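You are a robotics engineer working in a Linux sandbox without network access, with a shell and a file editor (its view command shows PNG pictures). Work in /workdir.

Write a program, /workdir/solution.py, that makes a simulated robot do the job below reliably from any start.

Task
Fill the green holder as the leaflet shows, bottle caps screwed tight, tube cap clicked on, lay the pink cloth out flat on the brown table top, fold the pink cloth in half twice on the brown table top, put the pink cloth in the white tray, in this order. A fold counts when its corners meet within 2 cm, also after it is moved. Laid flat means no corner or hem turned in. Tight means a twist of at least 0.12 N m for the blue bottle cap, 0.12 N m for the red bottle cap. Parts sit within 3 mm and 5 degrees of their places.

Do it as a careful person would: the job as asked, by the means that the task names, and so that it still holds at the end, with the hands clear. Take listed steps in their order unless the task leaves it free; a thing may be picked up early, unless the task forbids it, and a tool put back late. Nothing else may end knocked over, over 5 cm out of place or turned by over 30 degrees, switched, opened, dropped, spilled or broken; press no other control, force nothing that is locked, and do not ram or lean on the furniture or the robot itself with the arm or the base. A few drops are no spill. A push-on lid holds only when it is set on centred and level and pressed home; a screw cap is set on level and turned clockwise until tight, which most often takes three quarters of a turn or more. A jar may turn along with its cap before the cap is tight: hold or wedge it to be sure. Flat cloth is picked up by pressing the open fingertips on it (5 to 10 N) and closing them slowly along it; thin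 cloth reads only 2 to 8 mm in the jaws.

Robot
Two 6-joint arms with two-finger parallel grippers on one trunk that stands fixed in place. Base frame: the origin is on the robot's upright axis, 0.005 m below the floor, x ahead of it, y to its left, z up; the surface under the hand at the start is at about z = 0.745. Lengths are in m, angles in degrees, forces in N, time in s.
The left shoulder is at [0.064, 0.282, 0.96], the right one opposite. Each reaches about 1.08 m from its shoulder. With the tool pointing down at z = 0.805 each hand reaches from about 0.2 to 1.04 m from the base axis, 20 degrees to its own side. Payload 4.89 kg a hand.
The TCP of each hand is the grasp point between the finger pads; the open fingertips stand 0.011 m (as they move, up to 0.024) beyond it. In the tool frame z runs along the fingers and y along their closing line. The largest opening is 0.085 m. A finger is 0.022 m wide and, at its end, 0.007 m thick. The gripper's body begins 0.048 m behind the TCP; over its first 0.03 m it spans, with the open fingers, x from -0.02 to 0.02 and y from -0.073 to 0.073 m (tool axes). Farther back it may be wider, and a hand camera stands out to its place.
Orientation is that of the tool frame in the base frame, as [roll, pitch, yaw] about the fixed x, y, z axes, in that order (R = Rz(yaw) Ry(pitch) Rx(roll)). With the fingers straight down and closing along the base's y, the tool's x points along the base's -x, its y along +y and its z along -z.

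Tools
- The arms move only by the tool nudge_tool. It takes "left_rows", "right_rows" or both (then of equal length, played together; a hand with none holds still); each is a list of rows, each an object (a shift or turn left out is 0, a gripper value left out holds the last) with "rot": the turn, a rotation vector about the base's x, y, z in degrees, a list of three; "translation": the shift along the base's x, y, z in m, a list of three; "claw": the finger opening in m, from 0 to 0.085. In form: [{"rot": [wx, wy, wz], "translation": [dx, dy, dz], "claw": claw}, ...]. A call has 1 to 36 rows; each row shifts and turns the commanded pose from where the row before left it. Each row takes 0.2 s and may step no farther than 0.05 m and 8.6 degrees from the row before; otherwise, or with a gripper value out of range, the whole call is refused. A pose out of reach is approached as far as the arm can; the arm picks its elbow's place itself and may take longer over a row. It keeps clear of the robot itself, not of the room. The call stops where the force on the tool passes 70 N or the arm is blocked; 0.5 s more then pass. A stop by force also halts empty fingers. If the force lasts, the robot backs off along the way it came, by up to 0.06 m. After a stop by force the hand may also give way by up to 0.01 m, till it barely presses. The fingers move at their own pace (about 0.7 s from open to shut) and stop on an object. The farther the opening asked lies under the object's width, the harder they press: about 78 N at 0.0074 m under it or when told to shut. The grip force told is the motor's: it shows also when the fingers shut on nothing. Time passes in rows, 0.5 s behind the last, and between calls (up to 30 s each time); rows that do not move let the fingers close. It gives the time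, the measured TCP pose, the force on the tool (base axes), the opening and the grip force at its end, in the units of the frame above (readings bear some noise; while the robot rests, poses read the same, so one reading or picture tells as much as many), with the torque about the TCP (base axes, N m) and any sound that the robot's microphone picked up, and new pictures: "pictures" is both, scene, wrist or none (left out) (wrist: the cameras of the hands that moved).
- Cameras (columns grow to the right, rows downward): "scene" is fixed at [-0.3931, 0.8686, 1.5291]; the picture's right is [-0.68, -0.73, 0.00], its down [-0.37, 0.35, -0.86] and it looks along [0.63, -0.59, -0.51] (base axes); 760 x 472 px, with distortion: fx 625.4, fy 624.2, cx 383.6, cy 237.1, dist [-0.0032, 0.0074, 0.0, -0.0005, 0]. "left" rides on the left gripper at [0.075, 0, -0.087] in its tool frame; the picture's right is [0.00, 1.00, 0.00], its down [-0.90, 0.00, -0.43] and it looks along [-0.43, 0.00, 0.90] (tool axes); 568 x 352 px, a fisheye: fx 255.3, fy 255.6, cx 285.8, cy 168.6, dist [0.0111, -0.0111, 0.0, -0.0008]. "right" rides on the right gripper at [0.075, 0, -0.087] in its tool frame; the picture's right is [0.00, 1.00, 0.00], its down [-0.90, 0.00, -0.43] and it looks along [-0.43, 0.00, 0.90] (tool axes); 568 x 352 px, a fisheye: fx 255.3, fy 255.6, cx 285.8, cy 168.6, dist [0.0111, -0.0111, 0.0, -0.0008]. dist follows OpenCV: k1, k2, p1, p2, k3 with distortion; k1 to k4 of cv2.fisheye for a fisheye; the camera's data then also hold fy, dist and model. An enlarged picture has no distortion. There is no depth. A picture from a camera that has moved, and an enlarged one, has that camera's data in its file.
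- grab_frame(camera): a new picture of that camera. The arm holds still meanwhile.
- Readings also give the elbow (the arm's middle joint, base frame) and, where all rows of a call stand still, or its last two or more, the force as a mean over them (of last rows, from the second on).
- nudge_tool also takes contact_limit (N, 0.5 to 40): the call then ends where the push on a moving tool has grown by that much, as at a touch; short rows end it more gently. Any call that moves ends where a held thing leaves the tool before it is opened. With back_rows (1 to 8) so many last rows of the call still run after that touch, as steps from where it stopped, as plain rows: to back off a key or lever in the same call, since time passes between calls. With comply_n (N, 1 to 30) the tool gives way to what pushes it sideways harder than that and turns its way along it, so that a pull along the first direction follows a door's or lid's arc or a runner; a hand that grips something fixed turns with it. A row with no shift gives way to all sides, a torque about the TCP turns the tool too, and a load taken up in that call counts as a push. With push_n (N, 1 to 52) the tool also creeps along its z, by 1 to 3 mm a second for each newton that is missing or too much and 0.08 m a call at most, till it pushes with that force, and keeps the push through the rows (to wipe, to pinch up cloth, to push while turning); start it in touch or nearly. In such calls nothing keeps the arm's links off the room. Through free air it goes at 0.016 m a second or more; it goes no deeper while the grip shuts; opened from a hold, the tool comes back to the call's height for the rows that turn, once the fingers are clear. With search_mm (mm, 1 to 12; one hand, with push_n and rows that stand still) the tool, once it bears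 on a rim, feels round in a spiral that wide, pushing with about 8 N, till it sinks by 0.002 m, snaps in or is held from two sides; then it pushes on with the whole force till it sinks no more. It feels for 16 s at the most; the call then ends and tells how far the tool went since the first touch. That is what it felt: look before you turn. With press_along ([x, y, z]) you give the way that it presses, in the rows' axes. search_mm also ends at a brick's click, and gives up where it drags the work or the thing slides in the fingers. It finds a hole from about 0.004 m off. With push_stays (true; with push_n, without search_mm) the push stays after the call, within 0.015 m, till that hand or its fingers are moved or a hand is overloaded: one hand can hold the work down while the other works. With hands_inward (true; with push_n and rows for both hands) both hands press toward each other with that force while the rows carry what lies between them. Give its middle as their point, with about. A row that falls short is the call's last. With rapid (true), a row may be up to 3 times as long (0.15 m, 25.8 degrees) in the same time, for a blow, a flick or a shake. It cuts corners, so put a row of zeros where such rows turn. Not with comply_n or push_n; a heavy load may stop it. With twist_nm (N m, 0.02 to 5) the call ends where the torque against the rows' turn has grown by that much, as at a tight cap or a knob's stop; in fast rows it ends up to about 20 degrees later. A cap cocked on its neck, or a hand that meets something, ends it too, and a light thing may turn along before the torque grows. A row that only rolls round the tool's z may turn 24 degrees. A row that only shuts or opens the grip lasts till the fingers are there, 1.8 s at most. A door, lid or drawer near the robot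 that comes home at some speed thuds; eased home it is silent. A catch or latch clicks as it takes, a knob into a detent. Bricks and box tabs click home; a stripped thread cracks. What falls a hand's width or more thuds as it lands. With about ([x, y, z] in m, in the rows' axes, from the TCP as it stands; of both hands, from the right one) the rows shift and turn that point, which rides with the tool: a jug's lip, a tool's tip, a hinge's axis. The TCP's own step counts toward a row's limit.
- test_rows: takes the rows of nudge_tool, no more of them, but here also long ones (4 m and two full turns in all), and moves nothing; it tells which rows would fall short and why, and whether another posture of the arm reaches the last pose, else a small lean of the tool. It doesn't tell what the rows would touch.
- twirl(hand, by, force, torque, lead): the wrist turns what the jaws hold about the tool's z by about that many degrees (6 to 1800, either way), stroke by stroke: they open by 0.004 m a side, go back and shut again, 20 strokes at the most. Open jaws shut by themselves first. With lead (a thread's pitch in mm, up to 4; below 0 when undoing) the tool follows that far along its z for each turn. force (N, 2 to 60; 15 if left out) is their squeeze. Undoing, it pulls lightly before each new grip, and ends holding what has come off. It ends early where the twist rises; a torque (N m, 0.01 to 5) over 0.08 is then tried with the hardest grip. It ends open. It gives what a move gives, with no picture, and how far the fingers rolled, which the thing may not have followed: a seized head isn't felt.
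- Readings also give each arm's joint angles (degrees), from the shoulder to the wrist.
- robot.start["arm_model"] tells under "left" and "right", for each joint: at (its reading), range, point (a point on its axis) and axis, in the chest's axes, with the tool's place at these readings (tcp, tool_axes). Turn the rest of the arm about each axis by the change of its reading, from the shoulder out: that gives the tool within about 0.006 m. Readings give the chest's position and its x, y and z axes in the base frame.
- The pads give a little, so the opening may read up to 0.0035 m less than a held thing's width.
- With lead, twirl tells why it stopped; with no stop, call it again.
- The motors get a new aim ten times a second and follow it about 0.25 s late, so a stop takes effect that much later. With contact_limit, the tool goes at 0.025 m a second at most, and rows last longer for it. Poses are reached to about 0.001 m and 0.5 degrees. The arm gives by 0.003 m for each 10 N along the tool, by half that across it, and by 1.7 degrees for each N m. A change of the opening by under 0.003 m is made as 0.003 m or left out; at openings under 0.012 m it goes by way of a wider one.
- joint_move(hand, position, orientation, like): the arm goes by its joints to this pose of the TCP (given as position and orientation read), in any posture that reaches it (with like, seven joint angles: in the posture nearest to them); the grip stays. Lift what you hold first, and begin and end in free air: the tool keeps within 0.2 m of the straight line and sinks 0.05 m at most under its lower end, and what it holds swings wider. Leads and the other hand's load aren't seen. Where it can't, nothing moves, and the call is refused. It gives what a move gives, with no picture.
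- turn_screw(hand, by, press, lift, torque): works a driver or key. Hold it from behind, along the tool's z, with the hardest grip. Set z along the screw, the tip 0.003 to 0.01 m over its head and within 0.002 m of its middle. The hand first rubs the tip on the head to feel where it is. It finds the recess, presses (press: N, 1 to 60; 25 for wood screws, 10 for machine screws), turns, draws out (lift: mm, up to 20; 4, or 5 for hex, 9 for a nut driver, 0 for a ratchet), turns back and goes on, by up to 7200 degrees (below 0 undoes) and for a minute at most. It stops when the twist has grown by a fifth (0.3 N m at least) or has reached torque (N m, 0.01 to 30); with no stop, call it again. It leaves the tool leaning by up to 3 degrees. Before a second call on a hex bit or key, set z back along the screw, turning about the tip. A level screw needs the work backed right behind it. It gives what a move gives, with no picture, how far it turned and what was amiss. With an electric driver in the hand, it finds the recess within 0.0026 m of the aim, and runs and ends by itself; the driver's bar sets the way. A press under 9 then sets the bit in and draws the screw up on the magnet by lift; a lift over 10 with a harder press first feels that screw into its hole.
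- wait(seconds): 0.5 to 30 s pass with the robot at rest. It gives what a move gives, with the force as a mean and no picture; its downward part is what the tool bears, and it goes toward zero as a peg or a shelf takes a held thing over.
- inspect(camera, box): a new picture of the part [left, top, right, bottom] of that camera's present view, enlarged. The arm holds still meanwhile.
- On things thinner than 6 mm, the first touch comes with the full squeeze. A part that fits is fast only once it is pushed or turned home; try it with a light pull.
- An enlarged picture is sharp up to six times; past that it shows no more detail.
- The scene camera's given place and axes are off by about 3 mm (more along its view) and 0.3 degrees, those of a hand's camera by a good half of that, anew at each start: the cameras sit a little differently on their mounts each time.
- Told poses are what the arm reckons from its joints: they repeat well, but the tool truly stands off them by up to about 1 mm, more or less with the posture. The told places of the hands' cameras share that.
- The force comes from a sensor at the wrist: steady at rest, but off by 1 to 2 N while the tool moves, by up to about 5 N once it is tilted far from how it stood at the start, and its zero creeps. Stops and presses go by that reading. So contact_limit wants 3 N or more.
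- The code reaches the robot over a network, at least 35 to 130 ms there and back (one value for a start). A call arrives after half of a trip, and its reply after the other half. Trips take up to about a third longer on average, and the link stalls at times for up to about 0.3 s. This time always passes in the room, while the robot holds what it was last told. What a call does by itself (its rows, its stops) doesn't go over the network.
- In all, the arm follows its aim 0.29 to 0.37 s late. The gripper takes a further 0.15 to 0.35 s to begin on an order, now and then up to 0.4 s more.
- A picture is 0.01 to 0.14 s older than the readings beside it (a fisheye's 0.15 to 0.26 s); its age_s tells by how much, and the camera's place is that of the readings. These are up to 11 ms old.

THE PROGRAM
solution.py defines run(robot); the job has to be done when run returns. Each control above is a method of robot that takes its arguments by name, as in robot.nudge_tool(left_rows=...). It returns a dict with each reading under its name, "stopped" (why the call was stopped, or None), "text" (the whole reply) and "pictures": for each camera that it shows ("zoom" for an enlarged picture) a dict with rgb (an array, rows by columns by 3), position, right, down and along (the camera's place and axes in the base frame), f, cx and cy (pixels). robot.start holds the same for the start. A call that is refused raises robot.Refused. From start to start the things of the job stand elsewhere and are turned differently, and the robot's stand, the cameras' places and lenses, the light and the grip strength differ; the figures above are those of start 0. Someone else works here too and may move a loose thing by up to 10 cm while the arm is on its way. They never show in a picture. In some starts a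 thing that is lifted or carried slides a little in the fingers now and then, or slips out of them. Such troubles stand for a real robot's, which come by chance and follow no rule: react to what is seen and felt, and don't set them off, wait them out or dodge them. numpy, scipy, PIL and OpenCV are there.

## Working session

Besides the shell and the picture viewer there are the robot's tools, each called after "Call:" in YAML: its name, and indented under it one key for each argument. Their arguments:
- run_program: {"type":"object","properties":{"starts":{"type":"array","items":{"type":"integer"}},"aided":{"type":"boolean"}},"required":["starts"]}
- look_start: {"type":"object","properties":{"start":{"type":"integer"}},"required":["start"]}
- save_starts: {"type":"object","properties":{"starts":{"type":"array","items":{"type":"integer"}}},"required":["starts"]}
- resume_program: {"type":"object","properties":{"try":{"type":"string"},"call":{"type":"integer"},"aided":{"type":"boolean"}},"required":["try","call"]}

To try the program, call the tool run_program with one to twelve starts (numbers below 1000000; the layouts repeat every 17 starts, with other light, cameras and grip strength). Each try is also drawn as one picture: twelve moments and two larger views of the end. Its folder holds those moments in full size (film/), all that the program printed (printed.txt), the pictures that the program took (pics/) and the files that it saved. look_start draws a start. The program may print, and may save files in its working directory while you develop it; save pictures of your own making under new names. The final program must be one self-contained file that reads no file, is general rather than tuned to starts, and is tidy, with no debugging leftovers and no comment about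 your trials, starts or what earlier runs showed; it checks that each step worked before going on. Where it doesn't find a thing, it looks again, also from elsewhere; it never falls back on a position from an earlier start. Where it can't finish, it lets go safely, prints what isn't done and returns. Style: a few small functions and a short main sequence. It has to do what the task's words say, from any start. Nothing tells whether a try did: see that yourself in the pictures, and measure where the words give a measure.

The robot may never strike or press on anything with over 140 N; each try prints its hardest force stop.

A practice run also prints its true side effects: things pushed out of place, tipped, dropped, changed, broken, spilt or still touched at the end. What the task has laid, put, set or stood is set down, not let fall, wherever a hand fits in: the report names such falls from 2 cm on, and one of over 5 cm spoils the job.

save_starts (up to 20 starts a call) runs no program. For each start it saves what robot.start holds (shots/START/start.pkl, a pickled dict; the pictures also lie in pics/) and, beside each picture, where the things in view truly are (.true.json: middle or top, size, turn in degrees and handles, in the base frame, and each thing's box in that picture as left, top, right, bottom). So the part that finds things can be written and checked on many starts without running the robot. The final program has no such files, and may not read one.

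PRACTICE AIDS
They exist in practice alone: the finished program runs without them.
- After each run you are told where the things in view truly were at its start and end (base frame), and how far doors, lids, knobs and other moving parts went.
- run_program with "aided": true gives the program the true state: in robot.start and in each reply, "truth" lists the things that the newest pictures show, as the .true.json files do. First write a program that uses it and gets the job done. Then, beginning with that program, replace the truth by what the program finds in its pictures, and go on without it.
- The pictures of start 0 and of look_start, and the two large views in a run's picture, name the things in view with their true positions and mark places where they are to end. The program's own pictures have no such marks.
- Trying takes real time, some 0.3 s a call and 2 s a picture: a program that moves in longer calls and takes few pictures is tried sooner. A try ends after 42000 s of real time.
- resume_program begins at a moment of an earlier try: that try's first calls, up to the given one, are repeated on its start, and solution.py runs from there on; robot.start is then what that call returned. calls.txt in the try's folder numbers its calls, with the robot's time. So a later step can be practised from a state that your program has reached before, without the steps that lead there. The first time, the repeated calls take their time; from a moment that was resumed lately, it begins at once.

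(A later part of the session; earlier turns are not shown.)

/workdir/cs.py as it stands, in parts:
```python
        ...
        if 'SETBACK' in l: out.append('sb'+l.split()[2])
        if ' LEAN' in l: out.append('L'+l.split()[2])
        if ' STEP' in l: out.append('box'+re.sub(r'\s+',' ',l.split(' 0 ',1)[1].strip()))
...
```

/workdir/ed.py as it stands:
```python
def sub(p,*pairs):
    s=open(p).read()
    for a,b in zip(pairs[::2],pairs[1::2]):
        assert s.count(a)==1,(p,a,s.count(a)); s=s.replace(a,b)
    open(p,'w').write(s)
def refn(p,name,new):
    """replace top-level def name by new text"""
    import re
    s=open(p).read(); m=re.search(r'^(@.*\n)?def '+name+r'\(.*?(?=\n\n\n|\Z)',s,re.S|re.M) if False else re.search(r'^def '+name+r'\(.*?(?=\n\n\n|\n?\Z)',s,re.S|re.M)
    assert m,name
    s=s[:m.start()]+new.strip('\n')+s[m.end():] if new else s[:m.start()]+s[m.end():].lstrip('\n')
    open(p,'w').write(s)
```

```bash
cd /workdir; python3 - <<'E'
from ed import *
sub('cs.py',"        if ' LEAN' in l","        if ' SPINE' in l: out.append('spine'+l.split('SPINE')[1].strip())\n        if ' LEAN' in l","out.append('box'+re.sub(r'\\s+',' ',l.split(' 0 ',1)[1].strip()))","pass")
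E
python3 cs.py '096*' | cut -c1-700
```

```text
096_start136 [0.7621 KIT@168 0.31e0 SHAKE 0.40e0 0.41e1 0.69e1 EDGE 0.91e4 STR 0.96e4 FLAT@232(skew -8) 0.49e2 
     @245 fold1 [[1,0,7],[-8,0,2]] near [-0.3559  0.0946] w0.0022,0.0022 0.18e0 0.25e0 
     @262 fold2 [[3,4,-6],[2,6,-1],[-2,-5,3],[-2,-4,5]] max 14 [-0.3211  0.0879] sb0.5 sb0.0 L37 slid22 0.25e0 spineTrue [90.6 88.7] 0.25e0 w0.0065,0.0032 !th were caught 0.24e0 SHAKE 0.15e0 0.33e0 0.46e0 0.43e0 0.88e4 STR 0.95e4 STR 0.96e4 STR 0.97e4 FLAT@409(skew 3) 0.49e2 
     @422 fold1 [[-6,-2,12],[-2,-1,2]] near [-0.3583  0.0963] w0.0025,0.0022 0.17e0 0.26e0 
     @439 fold2 [[-6,-1,-4],[-2,2,-3],[8,-1,1],[1,0,5]] max 15 [-0.309   0.0946] sb5.0 sb2.0 L32 slid42 0.26e0 spineFalse [88.2 82.4] !ers slid apart 0.25e0 SHAKE 0.13e0 0.26e0 0.30e0 0.28e1 0.31e2 EDGE 0.29e0 SHAKE
096_start145 [0.8045 KIT@167 0.30e0 SHAKE 0.39e0 0.52e2 0.69e1 EDGE 0.90e4 STR 0.95e4 STR 0.97e4 STR 0.98e4 STR 0.98e4 FLAT@270(skew 3) 0.50e2 
     @283 fold1 [[-2,1,1],[-2,2,6]] near [-0.3605  0.0959] w0.0021,0.0023 0.18e0 0.26e0 
     @299 fold2 [[4,7,-3],[-1,2,-1],[-1,-5,1],[-2,-3,2]] max 14 [-0.3177  0.1025] sb2.5 sb4.0 L37 slid52 0.27e0 spineFalse [87.8 81. ] !ers slid apart 0.26e0 SHAKE 0.13e0 0.26e0 0.17e0 0.30e0 0.27e0 !t at the cloth 0.30e0 SHAKE 0.38e0 0.40e0 0.63e2 EDGE 0.86e4 STR 0.90e4 STR 0.93e4 STR 0.93e4 STR 0.95e4 STR 0.94e4 STR 0.94e4 STR 0.94e4 STR 0.95e4 STR 0.94e4 FLAT@520(skew 9) 0.49e2 
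     @533 fold1 [[32,0,2],[0,6,1]] near [-0.3474  0.0951] w0.0016,0.0021 0.22e0 0.27e0 
     @549 fold2 [[-34,-7,-23],[-28,51,4],[89,-93,7],[-27,49,12]] max 186 [-0.3384  0.0334] sb7.5 sb0.0 !th do not meet 0.27e0 SHAKE 0.22e0 0.32e0 0.32e0
096_start149 [0.8127 KIT@170 0.27e0 SHAKE 0.28e0 0.31e0 0.26e0 SHAKE 0.31e1 0.41e0 0.79e2 EDGE 0.85e3 STR 0.86e3 EDGE 0.91e4 STR 0.94e4 STR 0.94e4 STR 0.98e4 FLAT@324(skew 2) 0.49e2 
     @337 fold1 [[-2,-1,8],[-6,-1,2]] near [-0.3601  0.0961] w0.002,0.002 0.18e0 0.26e0 
     @353 fold2 [[1,-1,-3],[3,3,-1],[1,3,1],[-5,-4,2]] max 12 [-0.3136  0.107 ] sb9.5 sb3.5 L42 slid41 0.25e0 spineFalse [88.5 82.1] !ers slid apart 0.25e0 SHAKE 0.29e0 0.35e1 0.43e2 EDGE 0.51e2 EDGE 0.95e4 STR 0.97e4 STR 0.98e4 STR 0.99e4 FLAT@472(skew -9) 0.50e2 
     @485 fold1 [[3,-1,6],[2,1,2]] near [-0.3616  0.0951] w0.002,0.002 0.20e0 0.25e0 
     @501 fold2 [[-2,-1,-5],[1,2,-5],[1,1,2],[1,-1,8]] max 13 [-0.3478  0.0979] sb2.0 sb6.0 0.25e0 w0.002,0.0024 !th were caught 0.25e0 SHAKE
096_start150 [0.8575 KIT@171 0.27e0 SHAKE 0.28e1 0.31e0 0.87e4 STR 0.88e4 0.88e4 STR 0.93e2 0.93e4 STR 0.97e4 0.96e4 FLAT@255(skew -3) 0.49e2 
     @268 fold1 [[-5,4,7],[-1,0,12]] near [-0.3619  0.0973] w0.002,0.002 0.17e0 0.25e0 
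     @284 fold2 [[0,4,-5],[-3,-4,1],[3,-2,1],[0,2,3]] max 10 [-0.3164  0.0903] sb2.5 sb2.5 L37 slid41 0.25e0 spineFalse [88.5 81.9] !ers slid apart 0.25e0 SHAKE 0.16e0 0.30e0 0.55e0 0.52e1 0.89e4 STR 0.93e4 STR 0.97e4 FLAT@384(skew -7) 0.49e2 
     @397 fold1 [[0,-1,13],[-4,0,1]] near [-0.3584  0.0969] w0.0025,0.002 0.20e0 0.26e0 
     @413 fold2 [[1,2,-3],[6,6,-3],[-2,-3,-2],[-5,-5,9]] max 20 [-0.3565  0.0909] sb1.5 sb1.5 0.26e0 w0.0035,0.0027 !th were caught 0.26e0 0.26e0 SHAKE 0.24e0 !t at the cloth 0.31e0 SHAKE 0.32e0 0.66e2 !t at the cloth 0.47e1 SHAKE 0.36e0
096_start152 [0.9132 KIT@167 0.29e0 SHAKE 0.33e0 0.42e1 0.92e4 STR 0.96e4 STR 0.98e4 FLAT@230(skew 11) 0.49e2 
     @243 fold1 [[-5,1,2],[-6,0,12]] near [-0.3604  0.0982] w0.0024,0.0024 0.17e0 0.25e0 
     @259 fold2 [[6,8,-4],[-2,0,-1],[-3,-5,3],[0,-3,3]] max 17 [-0.322   0.0873] sb0.0 sb1.5 L36 slid46 0.26e0 spineFalse [88.2 80.7] !ers slid apart 0.26e0 SHAKE 0.11e0 0.19e0 0.30e0 0.37e0 0.89e4 STR 0.95e4 STR 0.95e4 STR 0.95e4 FLAT@373(skew -2) 0.48e1 
     @386 fold1 [[-4,0,1],[-15,5,16]] near [-0.3559  0.0975] w0.002,0.0024 0.20e0 0.24e0 
     @402 fold2 [[4,5,-12],[-8,-1,-3],[3,-1,7],[0,-2,8]] max 22 [-0.3636  0.0871] sb4.0 sb0.0 0.24e0 w0.0048,0.0041 0.23e0 
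     @438 tray [[12,6,-10],[-5,-1,-8],[-2,-1,7],[-5,-3,10]] max 28 [-0.2174 -0.2482] sb0.0 sb0.0
096_start153 [0.7623 KIT@168 0.31e0 SHAKE 0.25e1 0.40e1 0.42e0 SHAKE 0.25e0 0.21e0 0.34e0 0.47e1 0.90e4 EDGE 0.85e2 STR 0.86e3 EDGE !t at the cloth 0.86e3 EDGE 0.91e6 STR 0.96e4 STR 0.96e4 STR 0.98e4 FLAT@375(skew -4) 0.49e2 
     @388 fold1 [[-4,-2,1],[2,-3,0]] near [-0.3592  0.097 ] w0.0023,0.002 0.18e0 0.25e0 
     @405 fold2 [[-5,-2,0],[1,4,0],[5,0,0],[-1,-2,1]] max 9 [-0.3155  0.0979] sb0.0 sb9.5 L37 slid12 0.25e0 spineTrue [92.  90.2] 0.25e0 w0.0036,0.0023 !th were caught 0.25e0 0.25e0 SHAKE 0.13e0 0.20e0 0.17e0 0.22e0 0.35e0 0.44e0 0.71e2 EDGE 0.91e2 EDGE 0.84e1 EDGE
096_start154 [0.9093 KIT@207 0.20e0 SHAKE 0.31e0 !t at the cloth 0.38e0 SHAKE 0.37e0 0.47e0 0.40e0 SHAKE 0.41e0 0.53e1 0.81e1 EDGE 0.81e2 EDGE 0.90e4 STR 0.93e4 STR 0.95e4 STR 0.96e4 FLAT@365(skew 17) 0.49e1 
     @378 fold1 [[-10,0,6],[-28,-2,17]] near [-0.3545  0.0965] w0.002,0.0023 0.17e0 0.28e0 
     @394 fold2 [[8,5,-9],[-18,-12,-3],[10,3,4],[1,4,7]] max 32 [-0.3219  0.0652] sb1.0 sb12.0 !th do not meet 0.27e0 SHAKE 0.21e0 0.27e0 0.39e0 0.52e1 0.69e2 EDGE 0.91e4 STR 0.97e4 STR 0.97e4 FLAT@498(skew 7) 0.49e2 
     @511 fold1 [[-3,-3,1],[0,0,1]] near [-0.3612  0.0902] w0.0023,0.0023 0.17e0 0.25e0 
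     @527 fold2 [[-1,3,-3],[-1,1,0],[1,-1,1],[2,-4,1]] max 9 [-0.31    0.1028] sb4.0 sb4.0 L37 slid10 0.24e0 spineTrue [90.2 90.7] 0.24e0 w0.0044,0.004 0.25e0 
     @574 tray [[3,1,-2],[0,2,0],[-3,-2,2],[0,-1,1]] max 8 [-0.2305 -0.2507] sb1.0 sb1.5
096_start155 [0.8329 KIT@169 0.34e0 SHAKE 0.35e0 0.61e1 0.87e4 STR 0.95e4 FLAT@228(skew -4) 0.50e2 
     @241 fold1 [[-5,0,6],[-5,4,3]] near [-0.3573  0.0957] w0.0021,0.0021 0.17e0 0.26e0 
     @257 fold2 [[3,5,-4],[-4,-1,-1],[3,-2,2],[-3,-1,3]] max 11 [-0.3159  0.0917] sb4.0 sb27.5 !th do not meet 0.25e0 SHAKE 0.23e0 0.27e0 0.52e0 0.51e1 0.82e3 EDGE 0.84e3 EDGE 0.87e4 STR 0.94e4 STR 0.95e4 FLAT@385(skew 3) 0.49e2 
     @398 fold1 [[-3,0,12],[1,-4,0]] near [-0.3583  0.0967] w0.0024,0.0021 0.18e0 0.27e0 
     @415 fold2 [[-11,-21,-5],[7,7,0],[8,17,1],[-4,-3,5]] max 42 [-0.3074  0.1061] sb0.0 sb15.0 !th do not meet 0.27e0 SHAKE 0.14e0 0.27e0 0.33e0 0.53e2 0.50e2 EDGE
096_start156 [0.7820 KIT@167 0.27e0 SHAKE 0.41e0 0.41e0 0.91e4 STR 0.98e4 FLAT@220(skew -2) 0.50e2 
     @233 fold1 [[2,-3,12],[-2,-2,9]] near [-0.3566  0.0953] w0.0024,0.0024 0.17e0 0.25e0 
     @250 fold2 [[-2,1,-6],[0,2,-2],[2,-1,1],[0,-3,7]] max 14 [-0.3209  0.0897] sb2.5 sb3.0 L38 slid7 0.25e0 spineTrue [89.2 89.7] 0.25e0 w0.0048,0.0037 0.31e0 
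     @298 tray [[79,29,19],[-11,-6,-7],[-25,-11,-7],[-43,-12,-6]] max 131 [-0.1857 -0.2361] !th do not meet 0.18e0 0.30e0 SHAKE 0.27e0 0.34e0 0.50e1 EDGE 0.53e0 SHAKE 0.44e0 0.50e0 0.71e0 SHAKE 0.28e0 0.47e1 0.91e2 EDGE 0.90e1 STR 0.33e0 SHAKE 0.48e0 0.47e1 0.67e0 SHAKE 0.33e0
096_start157 [0.8563 KIT@167 0.32e0 SHAKE 0.29e0 0.61e3 !t at the cloth 0.31e0 SHAKE 0.19e0 0.24e0 0.34e1 0.53e1 0.85e2 EDGE 0.85e3 EDGE 0.90e4 STR 0.95e4 STR 0.96e4 STR 0.98e4 FLAT@334(skew -6) 0.48e2 
     @347 fold1 [[-3,-14,6],[1,-1,2]] near [-0.3629  0.0903] w0.0024,0.002 0.17e0 0.25e0 
     @363 fold2 [[1,5,-3],[-1,4,-1],[-1,-1,0],[1,-7,5]] max 14 [-0.318   0.0944] sb0.0 sb0.5 L41 slid16 0.25e0 spineTrue [90.4 89.6] 0.25e0 w0.004,0.0036 0.25e0 
     @409 tray [[4,4,-2],[-2,6,-2],[0,-3,-1],[-1,-8,4]] max 15 [-0.2238 -0.2506] sb0.0 sb0.5
096_start158 [0.8251 KIT@341 !way the cloth.
096_start159 [0.8049 KIT@174 0.29e0 SHAKE 0.39e0 0.60e1 0.76e3 EDGE 0.83e2 EDGE 0.87e4 STR 0.95e4 FLAT@264(skew -12) 0.48e2 
     @277 fold1 [[1,3,3],[4,1,2]] near [-0.3607  0.0951] w0.002,0.002 0.17e0 0.25e0 
     @293 fold2 [[-1,2,-3],[-2,-5,-1],[1,0,0],[1,3,5]] max 10 [-0.3177  0.0947] sb3.5 sb4.0 L37 slid11 0.25e0 spineTrue [90.4 89.6] 0.24e0 w0.0036,0.0096 0.25e0 
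     @339 tray [[10,5,-1],[8,-3,1],[-8,-1,-1],[-10,-1,2]] max 21 [-0.2391 -0.2519] sb1.5 sb0.0
```

```bash
cd /workdir && wc -l src/*.py && cat src/80_fold.py src/90_run.py
```

```text
  234 src/10_motion.py
   99 src/20_vision.py
  144 src/30_fit.py
  256 src/40_scene.py
  424 src/50_kit.py
   97 src/60_cloth.py
  289 src/70_spread.py
  245 src/80_fold.py
   16 src/90_run.py
 1804 total


# ---------------------------------------------------------------- folding the cloth and putting it away

HALF = SIDE / 2
STRIP_OVER, STACK_OVER = 0.012, 0.017
PIN = 0.01
CLOSE = HALF / 2 - 0.02
FOLDED = (FRONT + 0.09, 0.03)
# Where the first crease is laid: facing the tray, with its near end just over the table's edge.
CREASE = Pose([FRONT - STRIP_OVER + HALF - 0.002, -0.035, 0], turn(Z, 90))
# Ways of the fingertips, as (x, z, lean of the wrists toward -x): from the crease, the strip's two ends, the tray's middle.
LAYING = ((0.17, 0.15, 12), (0.14, 0.12, 16), (0.03, 0.025, 32), (0, 0.012, 32))
DRAWING = ((-0.06, 0.03, 0), (0, 0.012, 0), (-0.1, 0.085, 5), (-0.16, 0.085, 12))
FOLDING = ((0.035, 0.042, 35), (0.006, 0.021, 40))
INTO_TRAY = ((0.09, 0.175, 12), (0.09, 0.149, 12), (0.07, 0.119, 16), (-0.025, 0.031, 32), (-0.055, 0.018, 32))
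# The same from the table's edge.
HANGING = ((0, 0.05, 35), (-0.01, 0.17, 10), (-0.045, 0.3, 0), (-0.035, 0.22, 0), (0.08, 0.11, 0))
LIFTING = ((0.02, 0.05, 35), (0.08, 0.12, 20), (0.11, 0.175, 12))


def tip_at(point, R):
    return Pose(point - R[:, 2] * fingertip(0), R)


def side_by_side(frames, half=CLOSE):
    """Ways for both hands, to either side of frames, with the jaws across x; close together they lean apart."""
    tools = {side: hand_down(Y, 90 * side, -9) if half < 0.08 else hand_down(Y, 90) for side in (1, -1)}
    return {hand: [frame @ tip_at(Y * side * half, tools[side].R) for frame in frames] for hand, side in zip(HANDS, tools)}


def leaning(frame, x, z, lean):
    return frame @ Pose([x, 0, z], turn(Y, -lean))


def both_reach(rig, frame, half=CLOSE):
    return all(rig.arm[hand].reaches(pose) for hand, (pose,) in side_by_side([frame], half).items())


def along(rig, frame, places, half=CLOSE):
    """Frames for hands side by side through places, with the wrists drawn back as far as their reach asks."""
    options = ([leaning(frame, x, z, each) for each in range(lean, 50, 3)] for x, z, lean in places)
    return [next((each for each in leant if both_reach(rig, each, half)), leant[-1]) for leant in options]


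def release(rig, scene, opening, *away):
    """Open both hands, take them off the cloth by way of the given shifts, and park them."""
    rig.grip(HANDS, opening)
    rig.follow({hand: [rig.pose(hand).shifted(by) for by in away] for hand in HANDS}, step=0.015)
    park(rig, scene, *HANDS)


def neat(scene, outline, longest, least):
    """The outline, if no layer sticks out of the rectangle that a fold should leave, and it fills that rectangle."""
    if np.any(outline.box(scene.table)[1] > longest) or outline.open < least:
        raise Trouble("the corners of the folded cloth do not meet")
    return outline


def first_fold(rig, scene, outline):
    """Lift the cloth by its middle line till both halves hang together, and lay them down."""
    left, right = (tips.mean(axis=0) for tips in outline.tips(scene.table).values())
    line, end = Pose((left + right) / 2, turn(Z, heading(left - right) - 90)), scene.table @ CREASE
    half = norm(left - right) / 2 - 0.024
    laying = along(rig, end, LAYING, half)
    turning = [line.shifted(Z * 0.16).toward(laying[0], share) for share in (0, 0.25, 0.5, 0.75)]
    ways = side_by_side([line] + turning + laying, half)
    pinch(rig, scene, gets_through(rig, scene, ways) and ways)
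    draw(rig, ways, slice(1, 6), step=0.02, degrees=6, rest=2)
    draw(rig, ways, slice(6, None), step=0.02)
    release(rig, scene, 0.016, end.R @ (-0.038, 0, 0.003), end.R @ (-0.038, 0, 0.08))
    return neat(scene, see_cloth(rig, scene, at=FOLDED), (0.309, 0.157), 0.465)


def pinning(brink, lean, opening):
    """Where leaning jaws are, with their upper fingertip on the cloth just beyond a line."""
    return leaning(brink, PIN, 0.004, lean) @ Pose([-opening / 2, 0, fingertip(opening) - fingertip(0)])


def pin(rig, scene, brink, onward=()):
    """Set the upper fingers on the cloth just beyond a line, with the lower ones past the table's edge; gives lean and opening."""
    edge = edge_by(scene, brink)
    for lean in (45, 40, 35, 30, 25):
        opening = float(edge.inv()(brink.p)[0] + 2 * PIN) / np.cos(np.radians(lean))
        ways = side_by_side([pinning(brink, lean, opening), pinning(edge, lean, opening), *onward])
        if opening < OPEN and gets_through(rig, scene, ways):
            touch_down(rig, scene, ways, opening)
            return lean, opening
    raise Trouble("the hands cannot get at the cloth from the table's edge")


def take_at_edge(rig, scene, edge, onward, thickness):
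    """Bring the lower fingers up under what hangs over the edge, lift them clear of the table and shut the jaws on all layers."""
    lean, opening = pin(rig, scene, edge, onward)
    openings = np.linspace(opening, 0.7 * opening, 5).tolist()
    frames = [pinning(edge, lean, each) for each in openings]
    closing = side_by_side(frames)
    rig.rows({hand: [{**row, "claw": claw} for row, claw in zip([{}] + rows_along(way), openings[1:] + openings[-1:])]
              for hand, way in closing.items()})
    clear = side_by_side([frames[-1].shifted(Z * (openings[-1] * np.sin(np.radians(lean)) + 0.002))])
    for _ in range(3):
        rig.follow(clear)
        if all(norm(rig.pose(hand).p - pose.p) < 0.002 for hand, (pose,) in clear.items()):
            rig.grip(HANDS, 0)
            squeeze(rig, HANDS)
            break
    if not all(thickness < rig.width(hand) < 0.01 for hand in HANDS):
        release(rig, scene, 0.02, edge.R @ (-0.025, 0, 0.002), edge.R @ (-0.025, 0, 0.08))
        raise Trouble("not all layers of the cloth were caught")
    return side_by_side(onward)


def slide_stack(rig, scene, outline):
    """Slide the stack under the fingertips till its open end hangs over the edge; tells whether all layers came along.

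    A bottom layer that clings to the table makes the spine swing round.
    """
    brink = near_end(scene, outline) @ Pose(X * STACK_OVER)
    edge, (lean, opening) = edge_by(scene, brink), pin(rig, scene, brink)
    ways = side_by_side([pinning(brink.toward(edge, share), lean, opening) for share in np.linspace(0, 1, 9)])
    rig.rows({hand: [{}] * 3 + rows_along(way) for hand, way in ways.items()}, push_n=9, press_along=[0, 0, -1])
    release(rig, scene, opening, Z * 0.012, edge.R @ (-0.02, 0, 0.02), edge.R @ (-0.02, 0, 0.1))
    spines = far_tips(scene, outline, brink), far_tips(scene, see_cloth(rig, scene, at=FOLDED), edge)
    return np.ptp([heading(left - right) for left, right in spines]) < 3.5


def near_end(scene, outline):
    """A frame in the middle of the folded cloth's near end, lined up on its corner at the open side."""
    local = scene.table.inv()(outline.points)
    local = local[local[:, 0] < local[:, 0].min() + 0.05]
    left, right = (local[np.argmax(local @ (-1, side, 0))] for side in (1, -1))
    return scene.table @ Pose(at_height(left, 0), turn(Z, heading(left - right) - 90)) @ Pose(-Y * HALF / 2)


def far_tips(scene, outline, frame):
    return frame.inv()([far for _, far in outline.tips(scene.table).values()])


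def edge_by(scene, frame):
    return scene.table @ Pose([FRONT, scene.table.inv()(frame.p)[1], 0])


def setback(view, corner, inward, sideways):
    """How far inside a corner the innermost layer's edge runs; such an edge shows as a sharp step in brightness."""
    depth, run, slope = np.meshgrid(np.arange(0, 0.04, 0.0005), np.arange(0, 0.03, 0.001), np.linspace(-0.2, 0.2, 9), indexing="ij")
    pixels = view.pixels(corner + (depth + slope * run)[..., None] * inward + (run + 0.012)[..., None] * sideways)
    light = ndimage.map_coordinates(view.light, [pixels[..., 1], pixels[..., 0]], order=1)
    steps = abs(np.median(light[4:] - light[:-4], axis=1)).max(axis=1)
    return 0.0005 * max(np.flatnonzero(steps > 0.06), default=0)


def check_stack(rig, scene, hand, at):
    """Make sure that the cloth lies folded in four, with the corners at its near end together; gives its outline."""
    outline = neat(scene, see_cloth(rig, scene, hand, at=at), (0.165, 0.17), 0.225)
    near = near_end(scene, outline)
    view, local = picture(rig, hand, ring(near.p, 0.1)), near.inv()(outline.points)
    aside = max(0, np.ptp(local[local[:, 0] < 0.03, 1]) - HALF)
    behind = max(setback(view, near([0, side * HALF / 2, 0.006]), near.R[:, 0], -side * near.R[:, 1]) for side in (1, -1))
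    if np.hypot(aside, behind) > 0.018:
        raise Trouble("the corners of the folded cloth do not meet")
    return outline


def second_fold(rig, scene, outline, over):
    """Lift the strip by its near end and draw it up over the table's edge till so much hangs over; then bring its ends together.

    Gives the strip's thickness.
    """
    held = near_end(scene, outline)
    edge = edge_by(scene, held)
    drawn = edge @ Pose(X * (far_tips(scene, outline, edge)[:, 0].mean() - over - 0.002))
    ways = take_at_edge(rig, scene, edge, along(rig, edge, HANGING) + along(rig, drawn, DRAWING), 2 * LAYER)
    doubled = min(map(rig.width, HANDS))
    draw(rig, ways, slice(3), step=0.025, degrees=6, rest=2)
    draw(rig, ways, slice(3, -2), step=0.018, degrees=5)
    draw(rig, ways, slice(-2, None), step=0.018, degrees=5, rest=1)
    free = near_end(scene, cloth_in(picture(rig, "left", ring(edge(X * 0.02), 0.12)), scene.z + 0.001))
    draw(rig, side_by_side(along(rig, free @ held.inv() @ edge, FOLDING)), step=0.014, degrees=5)
    release(rig, scene, 0.016, free.R @ (-0.025, 0, 0.004), free.R @ (-0.025, 0, 0.08))
    return doubled


def find_tray(rig, scene):
    for x, height in ((-0.17, 0.38), (-0.1, 0.5), (-0.22, 0.5)):
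        view = look_down(rig, scene, "right", scene.table([x, TRAY_Y + 0.03, 0]), height, height * 0.8)
        for patch in outlines(view.mask("white"), 2000):
            frame, sides = Outline(view.on_plane(patch, scene.z + TRAY_RIM)).box(scene.table)
            if np.all(abs(sides - TRAY) < 0.025):
                return frame
    raise Trouble("the white tray was not found")


def slide_tray(rig, scene, to):
    """Take the tray by its near rim and slide it to a place."""
    hold = tip_at(np.array([0.003 - TRAY / 2, 0, 0.008]), hand_down(Y, -90).R)
    for _ in range(3):
        if norm(scene.tray.p - to.p) < 0.012:
            return
        rig.move("right", (scene.tray @ hold).shifted(Z * 0.05), claw=0.03)
        rig.move("right", scene.tray @ hold, step=0.006, contact_limit=6)
        rig.grip(["right"], 0.002)
        rig.move("right", to @ hold, step=0.012)
        rig.grip(["right"], 0.03)
        scene.tray = find_tray(rig, scene)


def put_away(rig, scene, home, thickness):
    """Draw the tray within reach of both hands, lay the stack in it by its open end, and put the tray back."""
    places = [home.toward(scene.table @ Pose([-0.215, -0.21, 0]), share) for share in np.linspace(0, 1, 6)]
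    scene.tray = find_tray(rig, scene)
    try:
        slide_tray(rig, scene, next((each for each in places if both_reach(rig, leaning(each, 0.095, 0.175, 27))), places[-1]))
        edge = edge_by(scene, near_end(scene, see_cloth(rig, scene, at=FOLDED)))
        onward = along(rig, edge, LIFTING) + along(rig, scene.tray @ Pose(Y * 0.008), INTO_TRAY)
        ways = take_at_edge(rig, scene, edge, onward, thickness)
        draw(rig, ways, slice(4), step=0.02, degrees=6, rest=2)
        draw(rig, ways, slice(4, None), step=0.015)
        release(rig, scene, 0.016, scene.tray.R @ (-0.026, 0, 0.01), scene.tray.R @ (-0.03, 0, 0.08))
    finally:
        put_down(rig, scene)
        slide_tray(rig, scene, home)
    outline = check_stack(rig, scene, "right", (-0.18, TRAY_Y))
    if abs(scene.tray.inv()(outline.points)[:, :2]).max() > TRAY / 2:
        raise Trouble("the cloth is not inside the tray")


def fold_away(rig, scene):
    """Spread, fold and put away the cloth; what goes wrong on the way is begun again from the flat cloth.

    The fingers get under the stack only at the table's edge. If it does not slide there, it is folded there.
    """
    scene.cloth, home, slides = scene.cloth[:0], find_tray(rig, scene), True
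    for _ in range(6):
        outline = spread_cloth(rig, scene)
        try:
            doubled = second_fold(rig, scene, first_fold(rig, scene, outline), -0.02 if slides else STACK_OVER - 0.002)
            outline = check_stack(rig, scene, "left", FOLDED)
            if slides and not slide_stack(rig, scene, outline):
                slides = False
                raise Trouble("the cloth's layers slid apart")
            return put_away(rig, scene, home, max(0.003, doubled + 1.5 * LAYER))
        except Trouble as trouble:
            print("Trying again:", trouble)
            put_down(rig, scene)
    raise Trouble("the pink cloth does not lie folded in the tray")


# ---------------------------------------------------------------- the job

def run(robot):
    rig, scene = Rig(robot), None
    undone = ["fill the holder", "spread, fold and put away the cloth"]
    try:
        scene = find_scene(rig)
        for step in (fill_holder, fold_away):
            step(rig, scene)
            undone.pop(0)
    except (Trouble, robot.Refused) as trouble:
        print(f"Stopped, because {trouble}. Not done: {'; '.join(undone)}.")
    if scene:
        put_down(rig, scene)
```

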